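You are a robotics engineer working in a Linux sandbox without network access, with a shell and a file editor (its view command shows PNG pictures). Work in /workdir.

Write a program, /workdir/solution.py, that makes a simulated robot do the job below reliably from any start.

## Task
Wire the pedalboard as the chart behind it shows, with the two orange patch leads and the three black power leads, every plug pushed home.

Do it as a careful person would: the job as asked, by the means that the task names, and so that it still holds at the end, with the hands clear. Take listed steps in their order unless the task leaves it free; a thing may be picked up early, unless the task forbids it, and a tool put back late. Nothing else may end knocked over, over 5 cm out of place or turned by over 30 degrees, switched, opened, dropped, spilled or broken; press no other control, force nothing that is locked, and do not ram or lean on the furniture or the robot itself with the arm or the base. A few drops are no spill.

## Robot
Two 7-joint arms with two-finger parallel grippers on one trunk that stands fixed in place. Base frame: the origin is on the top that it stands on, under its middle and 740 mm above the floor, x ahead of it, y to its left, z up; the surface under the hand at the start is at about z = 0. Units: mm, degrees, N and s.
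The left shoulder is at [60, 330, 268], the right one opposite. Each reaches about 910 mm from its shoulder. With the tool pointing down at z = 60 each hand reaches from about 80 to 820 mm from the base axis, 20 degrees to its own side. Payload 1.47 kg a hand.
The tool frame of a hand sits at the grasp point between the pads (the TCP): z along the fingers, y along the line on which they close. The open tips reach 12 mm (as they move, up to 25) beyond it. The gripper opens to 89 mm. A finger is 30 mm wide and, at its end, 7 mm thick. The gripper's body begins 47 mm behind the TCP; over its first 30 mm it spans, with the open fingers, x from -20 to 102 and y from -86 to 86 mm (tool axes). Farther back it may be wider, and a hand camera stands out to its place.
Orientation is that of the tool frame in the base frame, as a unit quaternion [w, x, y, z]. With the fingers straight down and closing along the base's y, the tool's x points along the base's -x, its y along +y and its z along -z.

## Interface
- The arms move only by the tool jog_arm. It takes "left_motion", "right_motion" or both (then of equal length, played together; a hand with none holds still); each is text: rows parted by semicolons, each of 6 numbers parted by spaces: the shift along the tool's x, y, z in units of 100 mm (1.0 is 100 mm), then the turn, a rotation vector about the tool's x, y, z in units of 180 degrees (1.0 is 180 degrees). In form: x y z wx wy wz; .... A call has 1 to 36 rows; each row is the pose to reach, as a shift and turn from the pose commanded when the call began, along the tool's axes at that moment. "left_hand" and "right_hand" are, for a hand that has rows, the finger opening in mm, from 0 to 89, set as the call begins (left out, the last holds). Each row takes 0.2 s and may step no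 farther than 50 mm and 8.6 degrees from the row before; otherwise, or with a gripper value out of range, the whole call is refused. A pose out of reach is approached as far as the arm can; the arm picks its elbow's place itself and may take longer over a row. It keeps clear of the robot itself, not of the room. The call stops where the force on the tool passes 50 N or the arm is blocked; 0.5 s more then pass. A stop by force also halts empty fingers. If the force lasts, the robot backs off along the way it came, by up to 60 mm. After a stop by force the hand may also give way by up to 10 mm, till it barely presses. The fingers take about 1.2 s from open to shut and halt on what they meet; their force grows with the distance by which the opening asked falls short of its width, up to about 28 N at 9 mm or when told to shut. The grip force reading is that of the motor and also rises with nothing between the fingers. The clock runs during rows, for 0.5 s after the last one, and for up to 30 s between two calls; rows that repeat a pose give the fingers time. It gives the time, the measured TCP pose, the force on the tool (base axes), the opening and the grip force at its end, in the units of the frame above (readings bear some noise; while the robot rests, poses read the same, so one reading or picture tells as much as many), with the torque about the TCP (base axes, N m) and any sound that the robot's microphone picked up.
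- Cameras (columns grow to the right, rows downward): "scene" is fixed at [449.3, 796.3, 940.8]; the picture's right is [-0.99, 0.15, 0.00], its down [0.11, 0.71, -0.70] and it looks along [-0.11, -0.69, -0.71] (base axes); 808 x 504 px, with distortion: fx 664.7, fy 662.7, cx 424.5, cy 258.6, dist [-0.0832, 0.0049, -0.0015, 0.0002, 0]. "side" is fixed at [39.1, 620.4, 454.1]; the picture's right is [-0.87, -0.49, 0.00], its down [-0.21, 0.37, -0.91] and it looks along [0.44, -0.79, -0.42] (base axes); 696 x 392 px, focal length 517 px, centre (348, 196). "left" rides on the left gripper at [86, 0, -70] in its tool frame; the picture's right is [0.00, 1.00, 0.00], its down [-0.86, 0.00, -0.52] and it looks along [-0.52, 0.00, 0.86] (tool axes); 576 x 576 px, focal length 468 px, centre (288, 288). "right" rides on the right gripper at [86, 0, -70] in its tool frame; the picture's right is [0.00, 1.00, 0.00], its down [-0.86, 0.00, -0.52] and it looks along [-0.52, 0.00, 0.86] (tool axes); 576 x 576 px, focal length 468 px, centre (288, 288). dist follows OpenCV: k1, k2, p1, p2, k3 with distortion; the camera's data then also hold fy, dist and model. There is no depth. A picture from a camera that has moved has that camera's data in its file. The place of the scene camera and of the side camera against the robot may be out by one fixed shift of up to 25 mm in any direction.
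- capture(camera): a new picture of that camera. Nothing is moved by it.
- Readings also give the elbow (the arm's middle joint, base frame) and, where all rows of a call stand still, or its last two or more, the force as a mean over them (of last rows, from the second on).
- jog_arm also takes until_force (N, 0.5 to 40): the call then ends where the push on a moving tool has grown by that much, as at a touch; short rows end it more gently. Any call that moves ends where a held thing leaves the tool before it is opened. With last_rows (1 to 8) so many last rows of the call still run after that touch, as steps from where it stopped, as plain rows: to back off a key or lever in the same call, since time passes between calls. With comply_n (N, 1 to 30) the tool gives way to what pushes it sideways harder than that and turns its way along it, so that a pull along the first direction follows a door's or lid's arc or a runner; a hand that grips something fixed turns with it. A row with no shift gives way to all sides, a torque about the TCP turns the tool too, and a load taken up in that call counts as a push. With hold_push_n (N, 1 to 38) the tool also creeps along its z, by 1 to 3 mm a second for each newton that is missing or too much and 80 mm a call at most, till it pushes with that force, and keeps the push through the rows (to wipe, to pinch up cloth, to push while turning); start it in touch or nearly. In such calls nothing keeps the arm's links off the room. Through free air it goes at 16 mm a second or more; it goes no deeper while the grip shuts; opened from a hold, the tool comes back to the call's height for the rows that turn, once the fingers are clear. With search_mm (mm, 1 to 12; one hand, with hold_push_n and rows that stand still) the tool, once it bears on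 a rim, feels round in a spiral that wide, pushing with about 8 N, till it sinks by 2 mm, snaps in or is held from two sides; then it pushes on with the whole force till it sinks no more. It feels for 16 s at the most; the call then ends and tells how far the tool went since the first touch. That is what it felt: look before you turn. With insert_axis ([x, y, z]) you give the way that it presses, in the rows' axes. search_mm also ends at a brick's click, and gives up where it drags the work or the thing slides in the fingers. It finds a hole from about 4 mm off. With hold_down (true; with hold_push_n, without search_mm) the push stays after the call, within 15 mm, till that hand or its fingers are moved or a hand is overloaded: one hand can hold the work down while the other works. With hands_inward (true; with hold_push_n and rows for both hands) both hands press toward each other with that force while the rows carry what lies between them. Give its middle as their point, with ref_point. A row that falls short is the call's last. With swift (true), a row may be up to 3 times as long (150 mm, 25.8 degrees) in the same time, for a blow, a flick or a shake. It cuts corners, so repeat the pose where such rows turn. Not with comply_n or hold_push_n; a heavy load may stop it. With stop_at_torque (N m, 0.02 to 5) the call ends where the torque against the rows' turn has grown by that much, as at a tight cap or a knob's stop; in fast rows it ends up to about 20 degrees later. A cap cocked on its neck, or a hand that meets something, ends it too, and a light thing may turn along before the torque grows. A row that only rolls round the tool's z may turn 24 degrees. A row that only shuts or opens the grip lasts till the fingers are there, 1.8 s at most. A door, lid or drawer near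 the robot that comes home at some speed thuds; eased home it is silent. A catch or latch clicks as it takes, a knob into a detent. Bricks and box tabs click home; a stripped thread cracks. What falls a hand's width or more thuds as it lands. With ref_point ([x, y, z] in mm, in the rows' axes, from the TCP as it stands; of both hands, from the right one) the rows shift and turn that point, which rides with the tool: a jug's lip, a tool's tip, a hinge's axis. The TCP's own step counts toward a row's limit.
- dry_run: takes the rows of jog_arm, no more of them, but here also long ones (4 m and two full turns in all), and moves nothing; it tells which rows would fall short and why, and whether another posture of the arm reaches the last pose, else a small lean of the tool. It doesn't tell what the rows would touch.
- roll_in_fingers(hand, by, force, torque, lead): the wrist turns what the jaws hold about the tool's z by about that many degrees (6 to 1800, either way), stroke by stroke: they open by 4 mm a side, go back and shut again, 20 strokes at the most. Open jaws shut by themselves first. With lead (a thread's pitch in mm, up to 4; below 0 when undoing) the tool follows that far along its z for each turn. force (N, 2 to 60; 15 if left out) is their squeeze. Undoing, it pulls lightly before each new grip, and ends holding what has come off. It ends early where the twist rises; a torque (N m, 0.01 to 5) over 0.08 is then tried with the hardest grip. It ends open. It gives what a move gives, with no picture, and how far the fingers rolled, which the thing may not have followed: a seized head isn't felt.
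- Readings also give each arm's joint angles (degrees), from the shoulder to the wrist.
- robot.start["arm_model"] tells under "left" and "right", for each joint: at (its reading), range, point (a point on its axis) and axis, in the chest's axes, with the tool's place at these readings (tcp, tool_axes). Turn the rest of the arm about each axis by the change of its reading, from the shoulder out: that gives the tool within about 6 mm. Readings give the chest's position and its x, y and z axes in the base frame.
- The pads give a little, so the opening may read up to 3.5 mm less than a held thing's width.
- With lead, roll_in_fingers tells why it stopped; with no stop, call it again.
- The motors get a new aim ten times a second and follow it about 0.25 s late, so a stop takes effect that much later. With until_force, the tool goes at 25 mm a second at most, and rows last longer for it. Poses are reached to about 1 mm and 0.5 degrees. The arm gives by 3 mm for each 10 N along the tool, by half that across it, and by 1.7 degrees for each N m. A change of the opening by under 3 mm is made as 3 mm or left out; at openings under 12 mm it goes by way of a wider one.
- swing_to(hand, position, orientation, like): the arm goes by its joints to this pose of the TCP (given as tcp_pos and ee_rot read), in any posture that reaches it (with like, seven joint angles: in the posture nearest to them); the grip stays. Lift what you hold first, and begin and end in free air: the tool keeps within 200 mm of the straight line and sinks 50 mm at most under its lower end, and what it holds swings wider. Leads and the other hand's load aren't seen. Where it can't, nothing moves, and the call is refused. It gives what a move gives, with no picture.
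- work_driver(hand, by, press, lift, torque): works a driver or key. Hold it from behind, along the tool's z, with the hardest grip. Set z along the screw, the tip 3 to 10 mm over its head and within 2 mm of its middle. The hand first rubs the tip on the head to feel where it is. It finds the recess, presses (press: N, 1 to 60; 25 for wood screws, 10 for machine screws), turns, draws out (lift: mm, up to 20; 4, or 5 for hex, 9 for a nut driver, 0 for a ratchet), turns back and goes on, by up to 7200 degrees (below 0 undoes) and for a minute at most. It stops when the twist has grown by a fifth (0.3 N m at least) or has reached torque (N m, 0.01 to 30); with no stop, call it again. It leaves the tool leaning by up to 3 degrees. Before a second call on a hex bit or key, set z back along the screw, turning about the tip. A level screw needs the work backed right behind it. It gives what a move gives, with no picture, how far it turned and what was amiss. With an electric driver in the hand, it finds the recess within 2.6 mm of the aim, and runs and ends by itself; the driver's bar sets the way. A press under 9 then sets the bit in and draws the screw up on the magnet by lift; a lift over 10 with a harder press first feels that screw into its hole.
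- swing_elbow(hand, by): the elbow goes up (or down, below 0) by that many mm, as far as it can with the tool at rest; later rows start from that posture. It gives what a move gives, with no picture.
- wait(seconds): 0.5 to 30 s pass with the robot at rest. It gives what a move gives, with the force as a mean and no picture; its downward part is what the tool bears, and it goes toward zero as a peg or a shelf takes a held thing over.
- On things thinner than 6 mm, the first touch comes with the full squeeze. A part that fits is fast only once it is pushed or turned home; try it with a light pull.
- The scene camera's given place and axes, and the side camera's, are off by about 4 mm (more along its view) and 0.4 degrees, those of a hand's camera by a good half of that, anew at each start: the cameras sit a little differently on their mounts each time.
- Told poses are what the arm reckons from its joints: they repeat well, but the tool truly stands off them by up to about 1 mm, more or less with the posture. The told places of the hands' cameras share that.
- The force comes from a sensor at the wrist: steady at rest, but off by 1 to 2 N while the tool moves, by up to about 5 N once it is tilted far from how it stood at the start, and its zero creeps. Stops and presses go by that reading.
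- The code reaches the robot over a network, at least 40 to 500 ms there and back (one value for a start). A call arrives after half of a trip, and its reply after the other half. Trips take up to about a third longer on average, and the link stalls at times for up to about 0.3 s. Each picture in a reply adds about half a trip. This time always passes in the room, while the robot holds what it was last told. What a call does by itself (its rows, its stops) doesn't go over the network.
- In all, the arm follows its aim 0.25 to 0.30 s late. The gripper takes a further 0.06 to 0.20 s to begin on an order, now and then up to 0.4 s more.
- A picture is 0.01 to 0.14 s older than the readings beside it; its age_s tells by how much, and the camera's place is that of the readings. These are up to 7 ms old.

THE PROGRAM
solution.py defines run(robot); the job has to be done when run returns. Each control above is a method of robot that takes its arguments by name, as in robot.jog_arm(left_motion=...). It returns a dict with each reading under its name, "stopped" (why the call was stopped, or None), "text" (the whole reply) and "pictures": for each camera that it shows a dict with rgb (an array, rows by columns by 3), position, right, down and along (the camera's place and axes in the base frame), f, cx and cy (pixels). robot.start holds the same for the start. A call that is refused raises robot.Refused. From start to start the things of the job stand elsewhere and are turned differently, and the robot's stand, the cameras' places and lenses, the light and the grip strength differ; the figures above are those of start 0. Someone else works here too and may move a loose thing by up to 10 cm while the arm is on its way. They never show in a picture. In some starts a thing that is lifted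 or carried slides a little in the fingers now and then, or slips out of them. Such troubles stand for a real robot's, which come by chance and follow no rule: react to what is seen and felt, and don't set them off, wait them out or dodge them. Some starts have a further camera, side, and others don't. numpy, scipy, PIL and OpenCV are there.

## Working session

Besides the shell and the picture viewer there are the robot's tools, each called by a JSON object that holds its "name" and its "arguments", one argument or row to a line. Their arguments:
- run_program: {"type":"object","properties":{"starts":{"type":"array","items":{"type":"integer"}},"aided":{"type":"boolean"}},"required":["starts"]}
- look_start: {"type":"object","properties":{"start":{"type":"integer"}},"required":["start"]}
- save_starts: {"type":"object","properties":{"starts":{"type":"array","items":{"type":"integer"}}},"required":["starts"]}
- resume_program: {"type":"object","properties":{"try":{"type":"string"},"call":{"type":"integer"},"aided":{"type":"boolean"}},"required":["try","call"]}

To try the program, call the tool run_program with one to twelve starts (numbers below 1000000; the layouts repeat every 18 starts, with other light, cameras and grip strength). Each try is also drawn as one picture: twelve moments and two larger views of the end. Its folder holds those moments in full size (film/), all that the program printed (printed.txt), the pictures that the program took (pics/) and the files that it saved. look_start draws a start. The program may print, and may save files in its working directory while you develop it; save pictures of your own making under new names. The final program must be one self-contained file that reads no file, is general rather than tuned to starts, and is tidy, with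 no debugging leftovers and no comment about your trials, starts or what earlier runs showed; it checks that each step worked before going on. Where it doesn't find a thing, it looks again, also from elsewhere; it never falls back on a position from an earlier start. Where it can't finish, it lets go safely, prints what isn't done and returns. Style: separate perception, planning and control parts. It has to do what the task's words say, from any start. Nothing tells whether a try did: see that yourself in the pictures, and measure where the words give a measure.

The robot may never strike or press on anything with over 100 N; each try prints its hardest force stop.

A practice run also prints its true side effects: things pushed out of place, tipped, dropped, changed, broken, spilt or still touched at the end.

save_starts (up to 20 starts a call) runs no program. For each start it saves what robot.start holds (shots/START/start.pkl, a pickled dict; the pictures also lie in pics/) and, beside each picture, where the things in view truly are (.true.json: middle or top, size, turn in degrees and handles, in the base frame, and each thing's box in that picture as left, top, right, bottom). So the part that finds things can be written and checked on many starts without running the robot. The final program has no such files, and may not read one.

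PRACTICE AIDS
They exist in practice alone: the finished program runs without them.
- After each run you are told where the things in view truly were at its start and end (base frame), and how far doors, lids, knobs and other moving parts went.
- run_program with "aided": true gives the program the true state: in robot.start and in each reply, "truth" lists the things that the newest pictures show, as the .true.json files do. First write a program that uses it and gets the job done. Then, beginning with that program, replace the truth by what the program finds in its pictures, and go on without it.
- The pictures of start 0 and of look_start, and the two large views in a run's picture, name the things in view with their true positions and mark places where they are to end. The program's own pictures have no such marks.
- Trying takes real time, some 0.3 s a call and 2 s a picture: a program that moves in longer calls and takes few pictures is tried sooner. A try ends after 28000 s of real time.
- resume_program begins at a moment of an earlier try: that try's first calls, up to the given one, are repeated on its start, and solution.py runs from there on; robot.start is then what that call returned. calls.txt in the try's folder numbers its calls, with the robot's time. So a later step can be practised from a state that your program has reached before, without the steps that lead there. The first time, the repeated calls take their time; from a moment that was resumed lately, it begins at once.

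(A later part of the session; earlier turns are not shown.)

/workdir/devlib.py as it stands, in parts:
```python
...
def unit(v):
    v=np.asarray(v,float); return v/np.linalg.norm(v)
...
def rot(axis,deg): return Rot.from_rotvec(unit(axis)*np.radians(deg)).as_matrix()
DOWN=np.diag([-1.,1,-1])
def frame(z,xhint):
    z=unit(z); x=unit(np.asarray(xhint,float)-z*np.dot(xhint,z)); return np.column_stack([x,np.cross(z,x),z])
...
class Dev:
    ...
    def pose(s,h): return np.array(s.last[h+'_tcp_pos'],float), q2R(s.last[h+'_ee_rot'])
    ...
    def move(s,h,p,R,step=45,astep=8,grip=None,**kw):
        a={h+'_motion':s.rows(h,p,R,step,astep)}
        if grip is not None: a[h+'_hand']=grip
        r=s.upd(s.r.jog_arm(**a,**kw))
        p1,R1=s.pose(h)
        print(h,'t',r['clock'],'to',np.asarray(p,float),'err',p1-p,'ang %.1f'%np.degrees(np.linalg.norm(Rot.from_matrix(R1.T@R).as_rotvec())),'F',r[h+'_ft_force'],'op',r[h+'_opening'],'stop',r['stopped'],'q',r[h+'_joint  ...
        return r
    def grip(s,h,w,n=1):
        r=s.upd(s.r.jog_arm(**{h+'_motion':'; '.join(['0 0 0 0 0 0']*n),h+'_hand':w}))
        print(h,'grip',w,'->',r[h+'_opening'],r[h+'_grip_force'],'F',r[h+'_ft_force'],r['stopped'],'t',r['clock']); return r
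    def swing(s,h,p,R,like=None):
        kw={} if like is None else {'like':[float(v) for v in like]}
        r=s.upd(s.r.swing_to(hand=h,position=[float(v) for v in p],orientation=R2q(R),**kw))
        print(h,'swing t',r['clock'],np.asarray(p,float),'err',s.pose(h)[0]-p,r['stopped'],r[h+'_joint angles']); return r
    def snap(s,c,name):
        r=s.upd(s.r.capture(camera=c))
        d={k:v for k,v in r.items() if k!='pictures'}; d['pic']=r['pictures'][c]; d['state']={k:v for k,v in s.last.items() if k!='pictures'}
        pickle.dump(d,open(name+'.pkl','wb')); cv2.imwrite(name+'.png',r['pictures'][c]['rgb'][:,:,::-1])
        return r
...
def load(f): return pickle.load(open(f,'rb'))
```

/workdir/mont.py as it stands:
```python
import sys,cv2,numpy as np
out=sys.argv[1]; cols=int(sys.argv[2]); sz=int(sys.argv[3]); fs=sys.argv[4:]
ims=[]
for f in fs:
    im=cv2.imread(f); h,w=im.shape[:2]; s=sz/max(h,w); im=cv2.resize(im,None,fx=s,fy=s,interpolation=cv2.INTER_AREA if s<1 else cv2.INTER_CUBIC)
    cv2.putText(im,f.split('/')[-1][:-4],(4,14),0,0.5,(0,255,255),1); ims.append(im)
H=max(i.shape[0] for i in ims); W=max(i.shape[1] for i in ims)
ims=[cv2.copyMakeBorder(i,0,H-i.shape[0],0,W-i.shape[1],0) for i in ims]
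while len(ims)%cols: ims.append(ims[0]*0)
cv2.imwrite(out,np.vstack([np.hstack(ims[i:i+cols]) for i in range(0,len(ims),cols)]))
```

```bash
cd /workdir; cat >> devlib.py <<'EOF'
class Kin:
    def __init__(s,start,h):
        m=start['arm_model'][h]; C=np.array(start['chest axes']).T; c=np.array(start['chest position'])
        s.q0=np.array(m['at']); s.lim=np.array(m['range']); s.P=np.array(m['point'])@C.T+c; s.A=np.array([unit(a) for a in np.array(m['axis'])@C.T])
        s.tcp=C@np.array(m['tcp'])+c; s.R=Rot.from_matrix(C@np.array(m['tool_axes']).T).as_matrix()
    def fk(s,q):
        R=np.eye(3); t=np.zeros(3); P=[]; A=[]
        for i in range(7):
            P.append(R@s.P[i]+t); A.append(R@s.A[i])
            Ri=cv2.Rodrigues(s.A[i]*np.radians(q[i]-s.q0[i]))[0]
            t=t+R@(s.P[i]-Ri@s.P[i]); R=R@Ri
        return R@s.tcp+t,R@s.R,np.array(P),np.array(A)
EOF
cat > tmp/m.py <<'EOF'
import sys; sys.path.insert(0,'/workdir')
from devlib import *
s=load('shots/0/start.pkl'); K=Kin(s,'right')
for q in [[37.1, -32.8, -22.8, 154.7, -7.8, 70.7, -157.4],[116.7, -41.8, -57.1, 130.0, -35.3, 78.2, -175.5],[28.9, -23.1, -25.3, 133.9, -5.7, 98.4, -170.9],[48.2, -20.8, -4.9, 133.9, -1.9, 66.9, -135.6]]:
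    p,R,P,A=K.fk(q); print(p); print(P[2:], A[3])
K=Kin(s,'left'); p,R,P,A=K.fk([134.3, -114.8, -42.1, 142.7, -70.0, 90.3, -175.4]); print(p,P)
p,R,P,A=K.fk(np.zeros(7)); print(p,R,P,A)
K=Kin(s,'right');p,R,P,A=K.fk(np.zeros(7)); print(p,R,P,A)
for i in range(18):
    s=load(f'shots/{i}/start.pkl'); print(i,s['right_elbow'],s['right_joint angles'],s['left_joint angles'])
EOF
python3 tmp/m.py
```

```text
[ 285.5  -263.96  159.4 ]
[[ -66.5  -425.69  514.22]
 [ -21.8  -417.32  540.41]
 [ 281.97 -292.59  416.02]
 [ 281.97 -292.59  416.02]
 [ 324.47 -263.6   304.04]] [-0.3   0.93  0.21]
[327.48 -65.15 251.91]
[[ 147.87 -504.3   486.36]
 [ 177.64 -465.48  505.35]
 [ 306.73 -138.99  498.5 ]
 [ 306.73 -138.99  498.5 ]
 [ 326.3   -65.26  401.71]] [-0.77  0.31  0.56]
[ 288.01 -330.28  245.49]
[[ -40.56 -385.49  537.44]
 [   8.49 -383.98  556.03]
 [ 351.71 -341.07  495.52]
 [ 351.71 -341.07  495.52]
 [ 365.67 -329.85  373.59]] [-0.09  0.98  0.17]
[329.47 -81.33 249.99]
[[  -9.25 -407.48  541.84]
 [  26.64 -373.99  560.37]
 [ 275.24 -134.27  496.86]
 [ 275.24 -134.27  496.86]
 [ 329.58  -81.24  399.79]] [-0.69  0.72  0.03]
[319.31  61.53 346.47] [[ 59.77 330.12 267.9 ]
 [ 59.77 330.12 267.9 ]
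 [245.52 520.59 144.99]
 [282.07 507.68 180.4 ]
 [326.93 295.19 456.33]
 [326.93 295.19 456.33]
 [320.15 172.39 447.21]]
[ -41.36  330.1  1150.25] [[-1.  0.  0.]
 [-0. -1.  0.]
 [ 0.  0.  1.]] [[  59.77  330.12  267.9 ]
 [  59.77  330.12  267.9 ]
 [  59.78  330.17  560.97]
 [ 112.28  330.17  560.88]
 [  34.72  330.14  903.36]
 [  34.72  330.14  903.36]
 [ -41.3   330.12 1000.45]] [[ 0.  0. -1.]
 [-0.  1.  0.]
 [-0. -0. -1.]
 [-0.  1. -0.]
 [-0. -0. -1.]
 [-0.  1. -0.]
 [-0. -0. -1.]]
[ -40.96 -329.96 1150.19] [[-1.  0.  0.]
 [-0. -1.  0.]
 [ 0.  0.  1.]] [[  60.03 -329.88  267.9 ]
 [  60.03 -329.88  267.9 ]
 [  60.06 -329.91  560.93]
 [ 112.53 -329.86  560.89]
 [  35.07 -329.82  903.39]
 [  35.07 -329.82  903.39]
 [ -40.95 -329.93 1000.39]] [[ 0.  0.  1.]
 [-0.  1.  0.]
 [ 0.  0.  1.]
 [-0.  1. -0.]
 [ 0.  0.  1.]
 [-0.  1. -0.]
 [ 0.  0.  1.]]
0 [18.9, -421.8, 547.9] [51.5, -28.1, -29.0, 130.0, -13.5, 75.4, -151.0] [55.6, -18.7, -17.2, 119.8, -5.6, 78.0, -139.4]
1 [-11.2, -372.0, 553.9] [30.4, -26.4, -0.4, 125.6, -0.2, 80.7, -150.0] [62.2, -28.2, -23.5, 116.3, -10.9, 89.8, -138.7]
2 [-52.1, -366.0, 541.0] [19.6, -33.4, 3.8, 127.6, 2.2, 85.9, -157.3] [50.8, -8.9, -21.8, 118.6, -3.5, 69.7, -149.5]
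3 [-53.9, -363.9, 541.0] [18.4, -33.6, 4.5, 125.0, 2.4, 88.5, -158.0] [70.5, -23.0, -41.3, 123.3, -15.5, 75.0, -144.4]
4 [-22.1, -363.7, 552.0] [24.3, -27.4, 3.0, 118.7, 1.4, 88.7, -153.1] [45.2, -24.6, -11.0, 117.0, -4.5, 87.2, -144.5]
5 [-26.8, -474.1, 514.0] [50.5, -43.0, -28.1, 125.4, -18.7, 93.8, -152.3] [37.1, -7.4, 4.1, 107.7, 0.6, 79.7, -138.8]
6 [7.9, -366.1, 558.9] [27.7, -22.3, -8.4, 127.7, -3.3, 74.4, -159.1] [61.5, -28.8, -24.4, 126.9, -11.6, 79.8, -138.3]
7 [-28.8, -366.0, 549.9] [23.9, -28.9, 3.5, 127.4, 1.7, 81.3, -153.4] [68.7, -19.3, -39.7, 123.1, -12.9, 72.4, -145.4]
8 [-6.0, -357.0, 557.0] [20.1, -24.0, -3.1, 122.1, -1.3, 81.9, -162.5] [66.4, -15.6, -37.6, 122.8, -10.0, 70.0, -146.6]
9 [67.0, -259.0, 557.0] [-65.6, -19.5, 43.1, 107.7, 13.2, 87.0, 155.1] [23.1, 6.9, 16.2, 99.3, -2.0, 74.1, -140.3]
10 [4.2, -373.0, 557.1] [35.4, -23.8, -3.3, 118.4, -1.4, 85.4, -147.5] [37.1, -7.0, -8.1, 117.6, -1.1, 69.4, -150.6]
11 [-23.8, -181.0, 512.0] [-52.2, -43.7, 29.1, 126.6, 19.7, 93.0, 150.9] [4.7, 21.1, 33.7, 81.1, -11.7, 81.1, -141.5]
12 [-41.0, -369.1, 545.0] [22.2, -31.6, 2.7, 123.7, 1.4, 87.8, -155.6] [46.0, -16.3, -8.4, 114.6, -2.4, 81.5, -141.7]
13 [37.9, -361.1, 562.9] [36.4, -16.9, -13.1, 126.5, -4.0, 70.1, -154.8] [46.4, -20.0, -10.2, 118.4, -3.5, 81.2, -142.6]
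14 [11.0, -375.1, 557.9] [38.2, -23.0, -5.3, 117.3, -2.0, 85.7, -146.6] [64.7, -23.6, -25.9, 123.9, -10.3, 77.8, -137.0]
15 [-1.1, -374.1, 556.0] [34.1, -24.9, -2.6, 124.1, -1.1, 80.7, -148.1] [62.1, -22.3, -22.5, 113.0, -8.4, 87.8, -138.5]
16 [23.0, -365.9, 561.0] [32.8, -19.7, -11.3, 125.6, -3.9, 73.8, -156.6] [80.8, -26.3, -48.8, 122.5, -20.2, 76.6, -139.9]
17 [8.0, -421.9, 546.1] [47.5, -29.4, -26.7, 132.2, -13.2, 74.8, -152.7] [40.0, -18.9, 5.9, 112.1, 1.9, 86.7, -134.5]
```

```bash
cd /workdir; cat > solution.py <<'EOF'
import sys; sys.path.insert(0,'/workdir')
from devlib import *
def lean(az,b):
    h=np.array([np.cos(np.radians(az)),np.sin(np.radians(az)),0]); z=h*np.sin(np.radians(b))+np.array([0,0,-1])*np.cos(np.radians(b))
    return frame(z,-h+np.array([0,0,-1e-3]))
def run(robot):
    d=Dev(robot)
    print(robot.dry_run(right_motion='0 0.5 0 0 0 0; 0 1 0 0 0 0'))
    d.swing('right',[340,-170,280],DOWN,like=[24,-28,3.5,127,1.7,81,-153])
    R=rot([0,0,1],-4)@DOWN
    d.move('left',[367,195,120],R,grip=26)
    d.move('left',[367,195,40],R); d.snap('left','pre')
    d.move('left',[367,195,15],R,step=3,until_force=4)
    p,_=d.pose('left'); d.move('left',p+[0,0,1.5],R)
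    d.grip('left',0); d.snap('left','held')
    for z in (120,220,320,450):
        r=d.move('left',[367,195-(z-20)*0.25,z],R,step=20); d.snap('scene',f's{z}')
    d.snap('side','side450')
    d.swing('right',[330,-100,200],lean(70,50),like=[24,-10,3.5,127,1.7,81,150])
    for k in range(4): r=d.snap('right',f'r{k}'); print([ (t['centre'],t.get('yaw'),t.get('tilt')) for t in r['truth'] if 'black power plug'==t['name']])
    d.move('left',[367,80,450],rot([0,1,0],-45)@R,step=20); d.snap('scene','s_t45');d.snap('side','side_t45')
    for k in range(4): r=d.snap('right',f'rt{k}'); print([ (t['centre'],t.get('yaw'),t.get('tilt')) for t in r['truth'] if 'black power plug'==t['name']])
    d.snap('left','held2')
EOF
```

```text
(no output)
```

{"name": "run_program", "arguments": {
  "starts": [0],
  "aided": true
}}

```text
start 0: the program ran to its end; ended at 40 s after 31 calls; force stops 0; side effects: pb power2 b is still touched; picture: runs/003_start0/film.png
truly, at the start (base frame, mm): orange patch lead middle [279.0, -302.0, 12.0]; orange patch plug middle [184.0, -269.0, 7.0], turned -93.0 degrees; orange patch plug middle [182.0, -305.0, 7.0], turned -93.0 degrees; orange patch lead middle [379.0, -369.0, 3.0]; orange patch plug middle [279.0, -358.0, 7.0], turned -86.0 degrees; orange patch plug middle [281.0, -394.0, 7.0], turned -86.0 degrees; black power lead middle [287.0, 89.0, 3.0]; black power plug middle [186.0, 58.0, 6.0], turned -62.0 degrees; black power plug middle [201.0, 25.0, 6.0], turned -67.0 degrees; black power lead middle [362.0, 99.0, 4.0]; black power plug middle [287.0, 175.0, 6.0], turned -122.0 degrees; black power plug middle [252.0, 121.0, 6.0], turned -106.0 degrees; black power lead middle [472.0, 202.0, 3.0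]; black power plug middle [369.0, 231.0, 6.0], turned -96.0 degrees; black power plug middle [366.0, 195.0, 6.0], turned -96.0 degrees; wiring chart middle [638.0, -206.0, 133.0], turned -90.0 degrees
truly, at the end (base frame, mm): orange patch lead middle [279.0, -302.0, 12.0]; orange patch plug middle [184.0, -269.0, 7.0], turned -93.0 degrees; orange patch plug middle [182.0, -305.0, 7.0], turned -93.0 degrees; orange patch lead middle [379.0, -369.0, 3.0]; orange patch plug middle [279.0, -358.0, 7.0], turned -86.0 degrees; orange patch plug middle [281.0, -394.0, 7.0], turned -86.0 degrees; black power lead middle [287.0, 89.0, 3.0]; black power plug middle [186.0, 58.0, 6.0], turned -62.0 degrees; black power plug middle [201.0, 25.0, 6.0], turned -67.0 degrees; black power lead middle [362.0, 99.0, 4.0]; black power plug middle [287.0, 175.0, 6.0], turned -122.0 degrees; black power plug middle [252.0, 121.0, 6.0], turned -106.0 degrees; black power lead middle [444.0, 70.0, 320.0]; black power plug middle [450.0, 86.0, 134.0], turned 117.0 degrees; black power plug middle [380.0, 80.0, 435.0], turned -73.0 degrees; wiring chart middle [638.0, -206.0, 133.0], turned -90.0 degrees
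truly, parts that move: white shipping box lid flap turns from 90 (shut) to 0 (open) degrees: 0 at the start, 0 to 0 on the way, 0 at the end
-9.1, 43.5, -149.6] []
left t 17.5 to [367. 145. 220.] err [-0.1 -0.9  0.6] ang 0.1 F [-0.1, -0.3, -0.3] op 11.3 stop None q [52.4, -22.3, -19.4, 139.0, -8.1, 62.3, -145.8] []
left t 20.4 to [367. 120. 320.] err [ 0.  -0.5 -1.4] ang 0.0 F [-0.3, 0.0, -0.1] op 11.3 stop None q [53.8, -21.8, -16.0, 122.7, -6.0, 78.4, -143.9] []
left t 23.6 to [367.   87.5 450. ] err [ 0.1 -0.3  0.5] ang 0.0 F [-0.2, 0.1, -0.1] op 11.3 stop None q [54.9, -12.5, -13.5, 92.8, -2.9, 99.4, -142.9] []
right swing t 30.0 [ 330. -100.  200.] err [ 0.4 15.2 19.8] stopped (right hand): the arm was blocked (forearm on something outside); the commanded pose is now the measured one [40.5, -40.5, -8.4, 166.4, 60.9, 29.1, 54.5]
[([186.0, 58.0, 6.0], -62.0, 90), ([201.0, 25.0, 6.0], -67.0, 90), ([287.0, 175.0, 6.0], -122.0, 90), ([252.0, 121.0, 6.0], -106.0, 88), ([436.0, 95.0, 95.0], 116.0, 4), ([365.0, 87.0, 430.0], -94.0, 90)]
[([186.0, 58.0, 6.0], -62.0, 90), ([201.0, 25.0, 6.0], -67.0, 90), ([287.0, 175.0, 6.0], -122.0, 90), ([252.0, 121.0, 6.0], -106.0, 88), ([436.0, 95.0, 95.0], 116.0, 4), ([365.0, 87.0, 430.0], -94.0, 90)]
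[([186.0, 58.0, 6.0], -62.0, 90), ([201.0, 25.0, 6.0], -67.0, 90), ([287.0, 175.0, 6.0], -122.0, 90), ([252.0, 121.0, 6.0], -106.0, 88), ([436.0, 95.0, 95.0], 116.0, 4), ([365.0, 87.0, 430.0], -94.0, 90)]
[([186.0, 58.0, 6.0], -62.0, 90), ([201.0, 25.0, 6.0], -67.0, 90), ([287.0, 175.0, 6.0], -122.0, 90), ([252.0, 121.0, 6.0], -106.0, 88), ([436.0, 95.0, 95.0], 116.0, 4), ([365.0, 87.0, 430.0], -94.0, 90)]
left t 35.1 to [367.  80. 450.] err [-0.3  0.   0.5] ang 0.2 F [-0.1, -0.3, -0.2] op 11.3 stop None q [51.2, -36.8, 4.5, 128.3, -36.9, 64.7, -119.5] []
[([186.0, 58.0, 6.0], -62.0, 90), ([201.0, 25.0, 6.0], -67.0, 90), ([287.0, 175.0, 6.0], -122.0, 90), ([252.0, 121.0, 6.0], -106.0, 88), ([450.0, 86.0, 134.0], 117.0, 4), ([380.0, 80.0, 435.0], -73.0, 46)]
[([186.0, 58.0, 6.0], -62.0, 90), ([201.0, 25.0, 6.0], -67.0, 90), ([287.0, 175.0, 6.0], -122.0, 90), ([252.0, 121.0, 6.0], -106.0, 88), ([450.0, 86.0, 134.0], 117.0, 4), ([380.0, 80.0, 435.0], -73.0, 46)]
[([186.0, 58.0, 6.0], -62.0, 90), ([201.0, 25.0, 6.0], -67.0, 90), ([287.0, 175.0, 6.0], -122.0, 90), ([252.0, 121.0, 6.0], -106.0, 88), ([450.0, 86.0, 134.0], 117.0, 4), ([380.0, 80.0, 435.0], -73.0, 46)]
[([186.0, 58.0, 6.0], -62.0, 90), ([201.0, 25.0, 6.0], -67.0, 90), ([287.0, 175.0, 6.0], -122.0, 90), ([252.0, 121.0, 6.0], -106.0, 88), ([450.0, 86.0, 134.0], 117.0, 4), ([380.0, 80.0, 435.0], -73.0, 46)]
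```

```bash
cd /workdir/runs/003_start0; head -12 printed.txt | cut -c1-700; python3 ../../mont.py ../../tmp/a.png 3 600 s120.png s320.png s450.png side450.png s_t45.png side_t45.png; python3 ../../mont.py ../../tmp/b.png 4 450 pre.png held.png r0.png held2.png
```

```text
{'stopped': None, 'text': 'every row is in reach', 'every row is in reach': '', 'truth': [{'name': 'orange patch lead', 'centre': [279.0, -302.0, 12.0], 'corners': [[218.0, -307.0, 7.0], [322.0, -332.0, 16.0], [328.0, -304.0, 28.0], [220.0, -271.0, 7.0]], 'top_z': 28.0}, {'name': 'orange patch plug', 'centre': [184.0, -269.0, 7.0], 'size': [14.0, 14.0, 76.0], 'yaw': -93.0, 'tilt': 90, 'foot_top_z': [-3.0, 16.0]}, {'name': 'orange patch plug', 'centre': [182.0, -305.0, 7.0], 'size': [14.0, 14.0, 76.0], 'yaw': -93.0, 'tilt': 90, 'foot_top_z': [-3.0, 16.0]}, {'name': 'orange patch lead', 'centre': [379.0, -369.0, 3.0], 'corners': [[315.0, -356.0, 7.0], [317.0, -391.0, 7.0], [433.0, -379.0, 2.0]
right swing t 2.1 [ 340. -170.  280.] err [ 0.1 -0.1 -0.1] None [25.7, -30.8, 3.2, 136.8, 1.7, 73.9, -151.8]
left t 4.3 to [367. 195. 120.] err [-0.1 -0.4 -0.2] ang 0.3 F [-0.1, -0.2, 0.2] op 25.9 stop None q [49.7, -17.7, -26.5, 152.7, -11.2, 43.9, -151.5] []
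left t 5.7 to [367. 195.  40.] err [0.7 0.2 0.2] ang 0.2 F [-0.2, -0.4, 0.1] op 25.9 stop None q [52.6, -2.2, -29.4, 156.3, -2.8, 25.7, -158.4] []
left t 8.8 to [367. 195.  15.] err [-0.1 -0.1 10.5] ang 0.2 F [0.0, -0.4, 0.3] op 25.9 stop stopped in row 7 (left hand): the force on the tool changed by as much as was asked; the commanded pose now lies on the row's line, as far along as the tool got q [52.8, 1.2, -28.8, 156.8, 1.3, 22.1, -161.3] []
left t 10.0 to [366.9 194.9  27. ] err [-0.1  0.1 -0.8] ang 0.2 F [-0.1, -0.1, 0.0] op 25.9 stop None q [52.8, 1.0, -28.9, 156.8, 1.0, 22.3, -161.0] []
left grip 0 -> 11.3 28.1 F [-0.2, -0.1, 0.1] None t 11.8
left t 14.5 to [367. 170. 120.] err [0.4 0.1 0.8] ang 0.0 F [0.1, -0.1, -0.1] op 11.3 stop None q [51.4, -15.4, -24.3, 150.9, -9.1, 43.5, -149.6] []
left t 17.5 to [367. 145. 220.] err [-0.1 -0.9  0.6] ang 0.1 F [-0.1, -0.3, -0.3] op 11.3 stop None q [52.4, -22.3, -19.4, 139.0, -8.1, 62.3, -145.8] []
left t 20.4 to [367. 120. 320.] err [ 0.  -0.5 -1.4] ang 0.0 F [-0.3, 0.0, -0.1] op 11.3 stop None q [53.8, -21.8, -16.0, 122.7, -6.0, 78.4, -143.9] []
left t 23.6 to [367.   87.5 450. ] err [ 0.1 -0.3  0.5] ang 0.0 F [-0.2, 0.1, -0.1] op 11.3 stop None q [54.9, -12.5, -13.5, 92.8, -2.9, 99.4, -142.9] []
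right swing t 30.0 [ 330. -100.  200.] err [ 0.4 15.2 19.8] stopped (right hand): the arm was blocked (forearm on something outside); the commanded pose is now the measured one [40.5, -40.5, -8.4, 166.4, 60.9, 29.1, 54.5]
```

View /workdir/tmp/a.png

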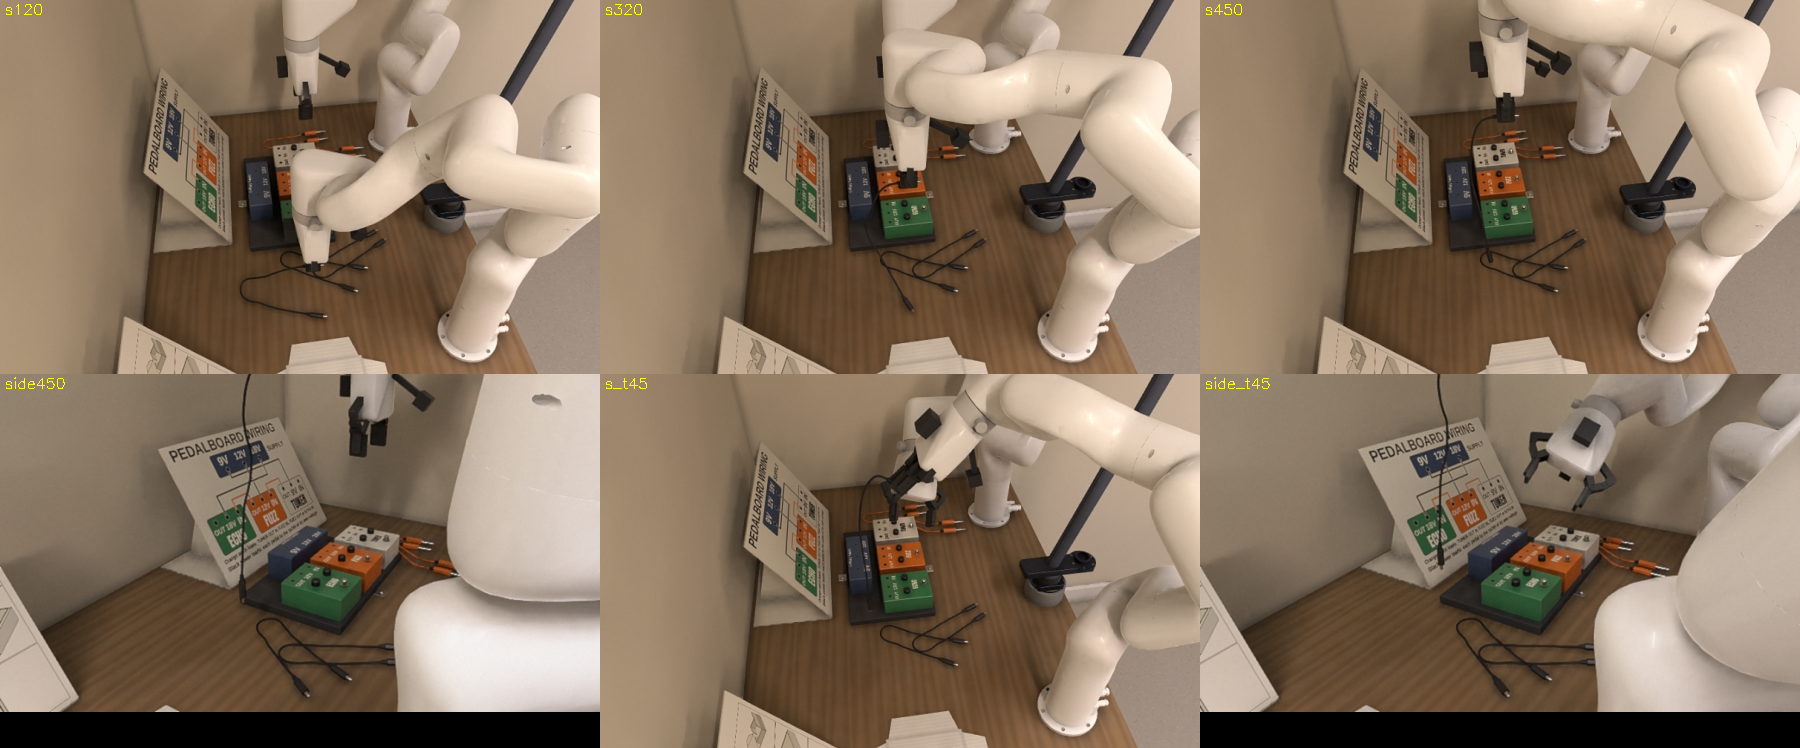

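View /workdir/tmp/b.png

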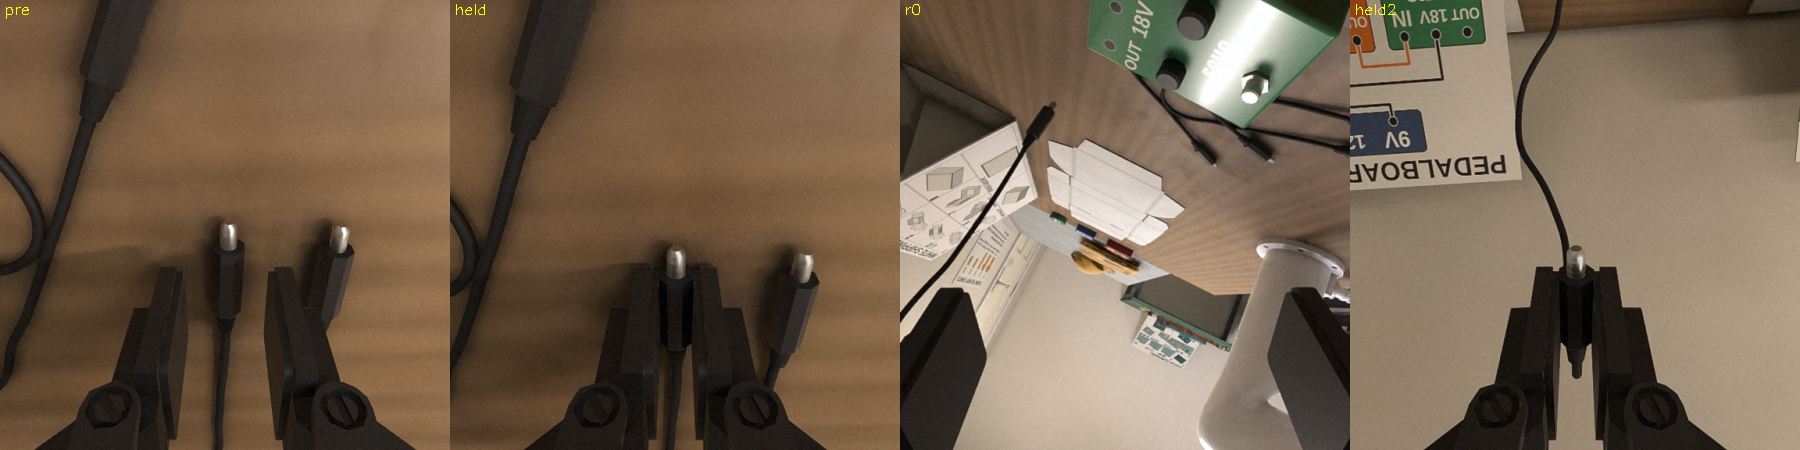

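```bash
cd /workdir; cat > tmp/ov.py <<'EOF'
import sys; sys.path.insert(0,'/workdir')
from devlib import *
def projd(pic,P):
    d=np.asarray(P,float).reshape(-1,3)-pic['position']; z=d@pic['along']; x=d@pic['right']/z; y=d@pic['down']/z
    if 'dist' in pic:
        k1,k2,p1,p2,k3=pic['dist']; r2=x*x+y*y; g=1+k1*r2+k2*r2*r2; x,y=x*g+2*p1*x*y+p2*(r2+2*x*x),y*g+p1*(r2+2*y*y)+2*p2*x*y
    return np.stack([pic['cx']+pic['f']*x,pic['cy']+pic.get('fy',pic['f'])*y],-1),z
def caps(K,q):
    p,R,P,A=K.fk(q); sg=np.sign(K.A[0][2]); up=A[2]*sg; fa=A[4]*sg; S=P[0]; E=P[3]; W=P[4]; F=P[6]; zt=R[:,2]
    F0=W-fa*342.5
    return [(S-[0,0,268],S-[0,0,110],48),(S-[0,0,100],S+A[1]*62,48),(S+A[1]*62,S-A[1]*35,48),(S-A[1]*15,S+up*200,48),(S+up*200,E,46),(E+A[3]*15,E-A[3]*75,45),(E-A[3]*75,F0+fa*140,45),(F0+fa*140,F0+fa*200,42),
      (F0+fa*200,W+A[5]*65,35),(W+A[5]*65,W-A[5]*10,40),(W,F-zt*97,40),(F-zt*100,F,40)]
ims=[]
for i in [0,2,9,5,12,13]:
    s=load(f'shots/{i}/start.pkl'); pic=s['pictures']['scene']; im=pic['rgb'][:,:,::-1].copy()
    for h in ['left','right']:
        K=Kin(s,h); m=np.zeros(im.shape[:2],np.uint8)
        for a,b,r in caps(K,s[h+'_joint angles']):
            uv,z=projd(pic,np.linspace(a,b,25))
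            for u,zz in zip(uv,z):
                if zz>100 and abs(u).max()<2000: cv2.circle(m,tuple(int(v) for v in u),int(r*pic['f']/zz),255,-1)
        cs,_=cv2.findContours(m,cv2.RETR_LIST,cv2.CHAIN_APPROX_NONE); cv2.drawContours(im,cs,-1,(0,0,255) if h=='left' else (255,0,0),1)
    ims.append(im)
cv2.imwrite('tmp/a.png',np.vstack([np.hstack(ims[r*2:r*2+2]) for r in range(3)]))
EOF
python3 tmp/ov.py
```

```text
(no output)
```

View /workdir/tmp/a.png

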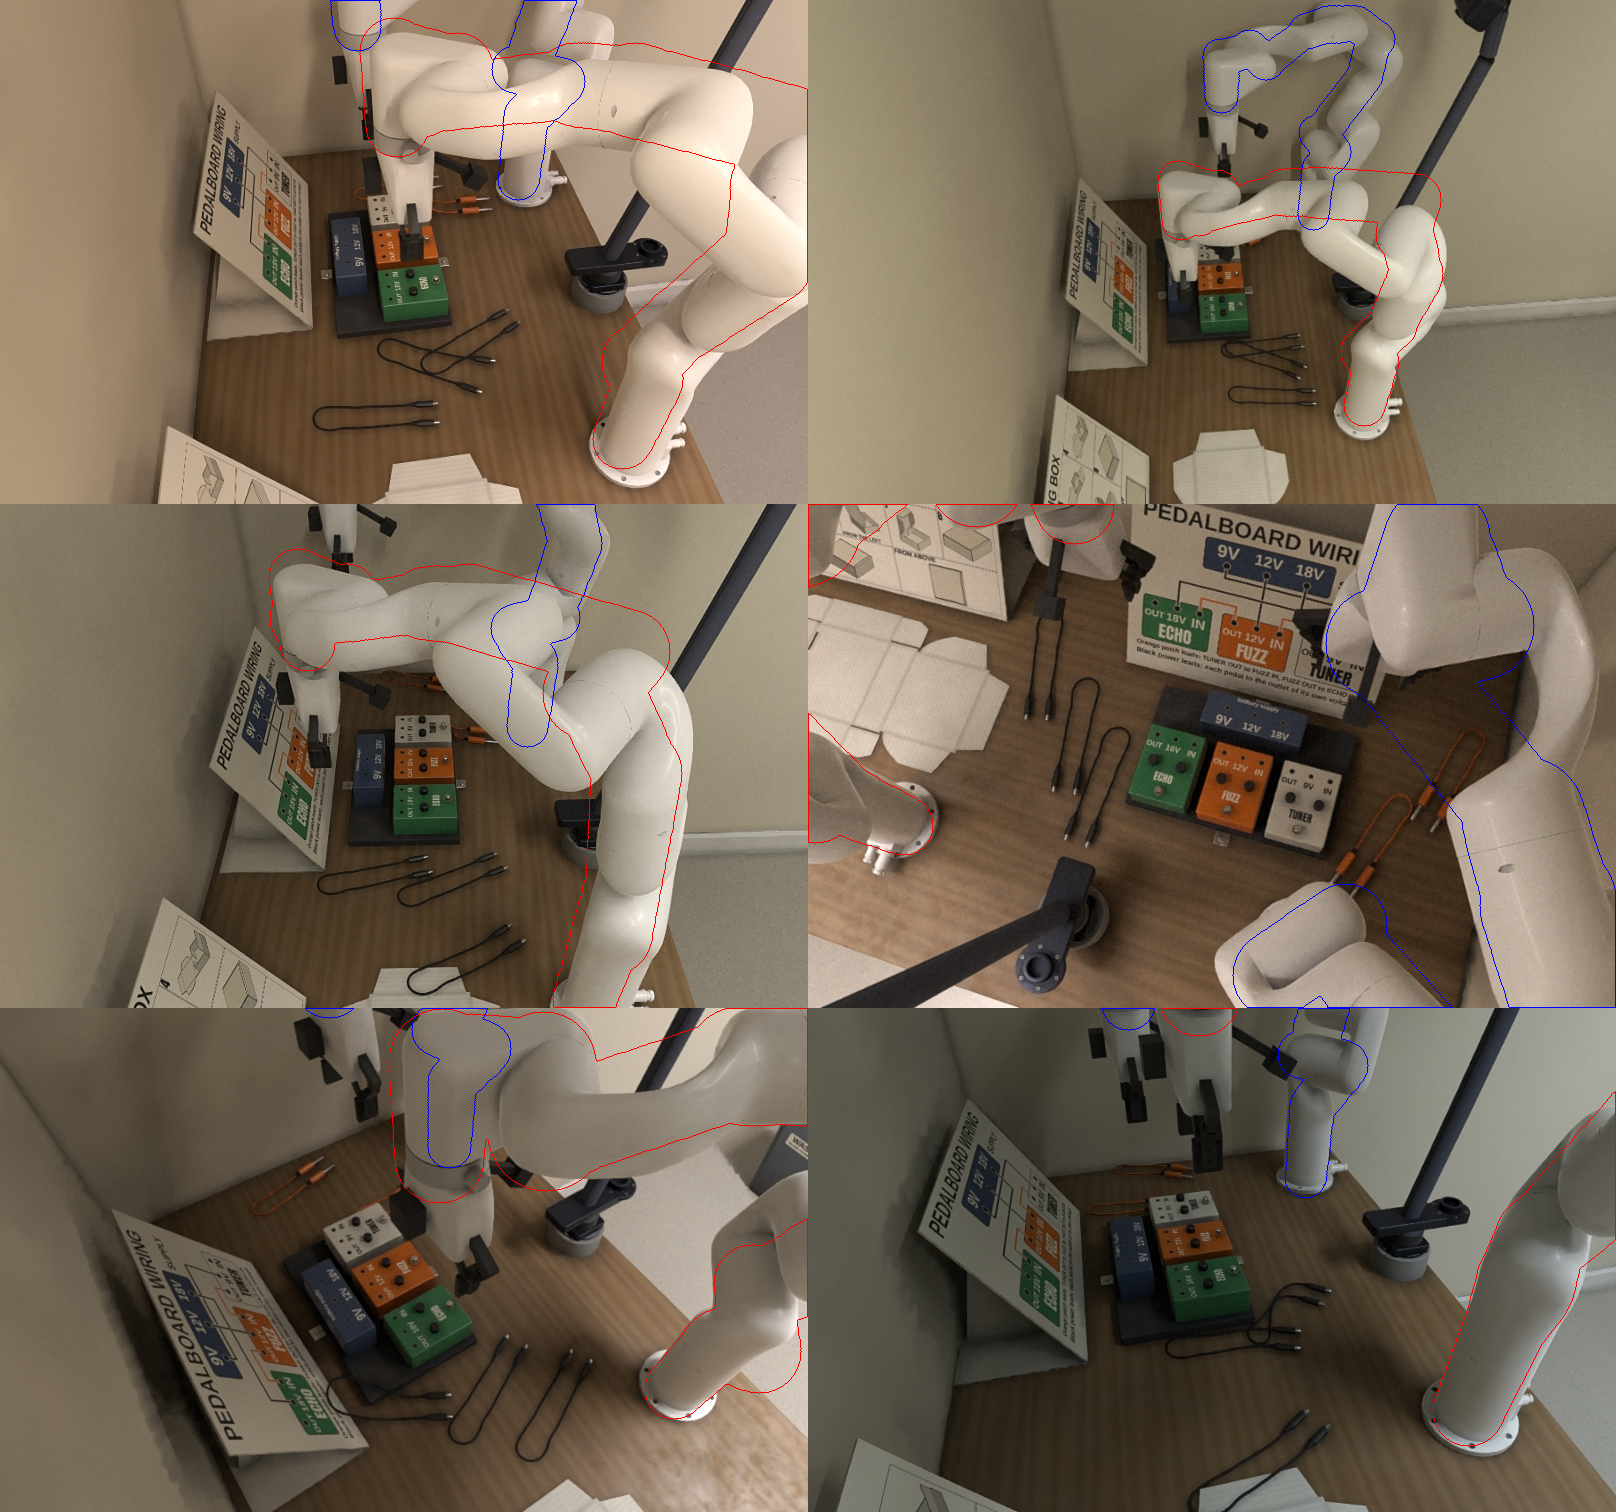

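```bash
cd /workdir; cat > solution.py <<'EOF'
import sys; sys.path.insert(0,'/workdir')
from devlib import *
def run(robot):
    d=Dev(robot); K=Kin(robot.start,'left'); rng=np.random.default_rng(1); n=0
    d.swing('right',[300,-250,280],DOWN,like=[10,-35,3.5,135,1.7,81,-165])
    while n<26:
        q=rng.uniform([-70,-60,-100,20,-160,-40,-160],[120,40,100,150,160,140,160])
        p,R,P,A=K.fk(q)
        if not(0<p[0]<480 and -50<p[1]<520 and 380<p[2]<800 and P[4][2]>400 and P[4][0]<520): continue
        try: d.swing('left',p,R,like=q)
        except robot.Refused as e: print('refused',e); continue
        d.snap('scene',f's{n:02d}'); n+=1
EOF
```

```text
(no output)
```

{"name": "run_program", "arguments": {
  "starts": [2]
}}

```text
start 2: the program ran to its end; ended at 105 s after 65 calls; force stops 0; side effects: none; picture: runs/004_start2/film.png
truly, at the start (base frame, mm): orange patch lead middle [339.0, -262.0, 4.0]; orange patch plug middle [237.0, -267.0, 7.0], turned -64.0 degrees; orange patch plug middle [253.0, -299.0, 7.0], turned -64.0 degrees; orange patch lead middle [508.0, -425.0, 3.0]; orange patch plug middle [427.0, -365.0, 7.0], turned -116.0 degrees; orange patch plug middle [411.0, -397.0, 7.0], turned -116.0 degrees; black power lead middle [289.0, 114.0, 3.0]; black power plug middle [183.0, 125.0, 6.0], turned -86.0 degrees; black power plug middle [185.0, 89.0, 6.0], turned -86.0 degrees; black power lead middle [285.0, 139.0, 5.0]; black power plug middle [204.0, 206.0, 6.0], turned -123.0 degrees; black power plug middle [184.0, 175.0, 6.0], turned -123.0 degrees; black power lead middle [282.0, 256.0, 3.0]; black power plug middle [180.0, 289.0, 6.0], turned -98.0 degrees; black power plug middle [175.0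, 253.0, 6.0], turned -98.0 degrees; wiring chart middle [648.0, -60.0, 133.0], turned -89.0 degrees
truly, at the end (base frame, mm): orange patch lead middle [339.0, -262.0, 4.0]; orange patch plug middle [237.0, -267.0, 7.0], turned -64.0 degrees; orange patch plug middle [253.0, -299.0, 7.0], turned -64.0 degrees; orange patch lead middle [508.0, -425.0, 3.0]; orange patch plug middle [427.0, -365.0, 7.0], turned -116.0 degrees; orange patch plug middle [411.0, -397.0, 7.0], turned -116.0 degrees; black power lead middle [289.0, 114.0, 3.0]; black power plug middle [183.0, 125.0, 6.0], turned -86.0 degrees; black power plug middle [185.0, 89.0, 6.0], turned -86.0 degrees; black power lead middle [285.0, 139.0, 5.0]; black power plug middle [204.0, 206.0, 6.0], turned -123.0 degrees; black power plug middle [184.0, 175.0, 6.0], turned -123.0 degrees; black power lead middle [282.0, 256.0, 3.0]; black power plug middle [180.0, 289.0, 6.0], turned -98.0 degrees; black power plug middle [175.0, 253.0, 6.0], turned -98.0 degrees; wiring chart middle [648.0, -60.0, 133.0], turned -89.0 degrees
truly, parts that move: white shipping box right lid wing turns from 90 (shut) to 0 (open) degrees: 0 at the start, 0 to 0 on the way, 0 at the end
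91 111.57 575.11] err [ 0.29  0.13 -0.21] None [-47.1, -54.5, 33.7, 105.9, 52.0, 78.9, 28.1]
left swing t 34.5 [328.94 214.57 439.82] err [ 0.26 -0.37 -0.22] None [11.8, -31.1, 46.1, 129.9, -51.2, 103.5, -97.4]
left swing t 38.5 [230.88  51.45 797.53] err [0.02 0.05 0.07] None [20.7, 9.9, -13.7, 40.7, 103.4, 129.1, -84.9]
refused it found no way there; nothing moved
left swing t 41.9 [152.29 435.36 404.24] err [-0.19 -0.06  0.26] None [-1.6, -29.8, -78.0, 133.8, 34.5, 137.9, 31.7]
left swing t 46.0 [276.94  38.47 637.65] err [0.16 0.43 0.25] None [-53.3, -0.2, 79.9, 52.0, 41.2, 125.2, -36.8]
left swing t 49.1 [204.68  38.16 679.02] err [-0.08 -0.06 -0.02] None [-4.5, 5.2, 85.1, 31.1, -13.9, 130.2, -143.4]
refused it found no way there; nothing moved
left swing t 53.5 [431.03 -24.29 391.71] err [-0.73 -0.01 -0.91] None [9.0, -29.4, 31.9, 142.1, 155.6, 29.0, -145.0]
left swing t 57.8 [ 18.76  35.75 466.49] err [ 0.34 -0.25  0.51] None [70.0, 2.5, 39.1, 76.3, -13.8, 139.0, -23.3]
left swing t 60.5 [216.41 131.07 502.22] err [-0.11  0.23  0.38] None [55.7, -51.3, 4.7, 118.4, -10.5, 90.9, 53.2]
refused it found no way there; nothing moved
refused it found no way there; nothing moved
left swing t 64.1 [ 21.97 -21.73 759.11] err [-0.27  0.13 -0.31] None [101.2, -43.3, -18.6, 115.6, -94.6, -21.3, -73.3]
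left swing t 68.4 [460.52 219.6  454.92] err [-0.52 -0.1  -0.32] None [94.6, -1.2, -59.7, 84.1, -31.5, 110.3, 93.2]
left swing t 73.9 [391.02  21.19 389.99] err [0.38 0.41 0.01] None [52.9, 0.2, -41.2, 113.1, 66.5, 100.2, -133.9]
left swing t 78.9 [278.08 108.43 745.95] err [-0.68  0.17  0.05] None [-60.2, 10.5, 77.4, 77.2, 98.7, 132.3, 73.7]
refused it found no way there; nothing moved
left swing t 82.0 [406.98 236.56 761.32] err [-0.18 -0.46 -0.02] None [-11.2, -42.7, 12.3, 98.8, 13.7, 51.4, 100.0]
left swing t 85.1 [328.07 267.94 444.11] err [-0.27  0.46 -0.51] None [96.1, -45.7, -85.2, 103.1, 30.4, 123.5, 50.1]
left swing t 90.0 [176.06 468.04 764.99] err [-0.66  0.36 -0.09] None [-27.6, -19.9, -34.8, 38.4, 32.3, 128.1, -145.9]
refused it found no way there; nothing moved
refused it found no way there; nothing moved
left swing t 96.5 [136.33 215.27 705.21] err [ 0.37  0.03 -0.31] None [-12.9, -40.9, -15.7, 85.8, 67.2, 134.5, 126.6]
left swing t 98.8 [349.35  64.64 493.95] err [ 0.05 -0.34  0.05] None [-48.0, -9.7, 55.4, 87.3, 50.4, 119.5, 89.8]
left swing t 104.7 [446.12 517.65 637.2 ] err [ 0.18  0.15 -0.7 ] None [-22.4, 7.7, -16.0, 38.8, 17.8, 116.8, -157.1]
```

```bash
cd /workdir; cat >> devlib.py <<'EOF'
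def projd(pic,P):
    d=np.asarray(P,float).reshape(-1,3)-pic['position']; z=d@pic['along']; x=d@pic['right']/z; y=d@pic['down']/z
    if 'dist' in pic:
        k1,k2,p1,p2,k3=pic['dist']; r2=x*x+y*y; g=1+k1*r2+k2*r2*r2; x,y=x*g+2*p1*x*y+p2*(r2+2*x*x),y*g+p1*(r2+2*y*y)+2*p2*x*y
    return np.stack([pic['cx']+pic['f']*x,pic['cy']+pic.get('fy',pic['f'])*y],-1),z
EOF
cat > tmp/ov.py <<'EOF'
import sys; sys.path.insert(0,'/workdir')
from devlib import *
def caps(K,q):
    p,R,P,A=K.fk(q); sg=np.sign(K.A[0][2]); up=A[2]*sg; fa=A[4]*sg; S=P[0]; E=P[3]; W=P[4]; F=P[6]; zt=R[:,2]
    F0=W-fa*342.5; s2,s4,s6=-sg*A[1],-sg*A[3],-sg*A[5]
    return [(S-[0,0,268],S-[0,0,110],48),(S-[0,0,100],S-s2*15,48),(S-s2*15,S+s2*75,48),(S+s2*75,S+up*150,48),(S+up*150,S+up*200,46),(S+up*200,E,46),(E-s4*10,E+s4*80,45),(E+s4*80,F0+s4*70+fa*50,45),(F0+s4*70+fa*50,F0+fa*80,45),(F0+fa*80,F0+fa*200,42),
      (F0+fa*200,W+s6*80-fa*50,30),(W+s6*80-fa*50,W+s6*70,35),(W+s6*65,W-s6*10,40),(W,F-zt*97,40),(F-zt*100,F,40)]
ims=[]; s=load('shots/2/start.pkl')
for i in [0,3,5,8,10,12,14,17,20,21,23,25]:
    d=load(f'runs/004_start2/s{i:02d}.pkl'); pic=d['pic']; im=cv2.resize(pic['rgb'][:,:,::-1],None,fx=1.3,fy=1.3)
    for h in ['left','right']:
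        K=Kin(s,h); m=np.zeros(im.shape[:2],np.uint8)
        for a,b,r in caps(K,d['state'][h+'_joint angles']):
            uv,z=projd(pic,np.linspace(a,b,25))
            for u,zz in zip(uv*1.3,z):
                if zz>100 and abs(u).max()<2000: cv2.circle(m,tuple(int(v) for v in u),int(1.3*r*pic['f']/zz),255,-1)
        cs,_=cv2.findContours(m,cv2.RETR_LIST,cv2.CHAIN_APPROX_NONE); cv2.drawContours(im,cs,-1,(0,0,255) if h=='left' else (255,0,0),1)
    ims.append(im[:560,440:930])
cv2.imwrite('tmp/a.png',np.vstack([np.hstack(ims[r*4:r*4+4]) for r in range(3)]))
EOF
python3 tmp/ov.py
```

```text
(no output)
```

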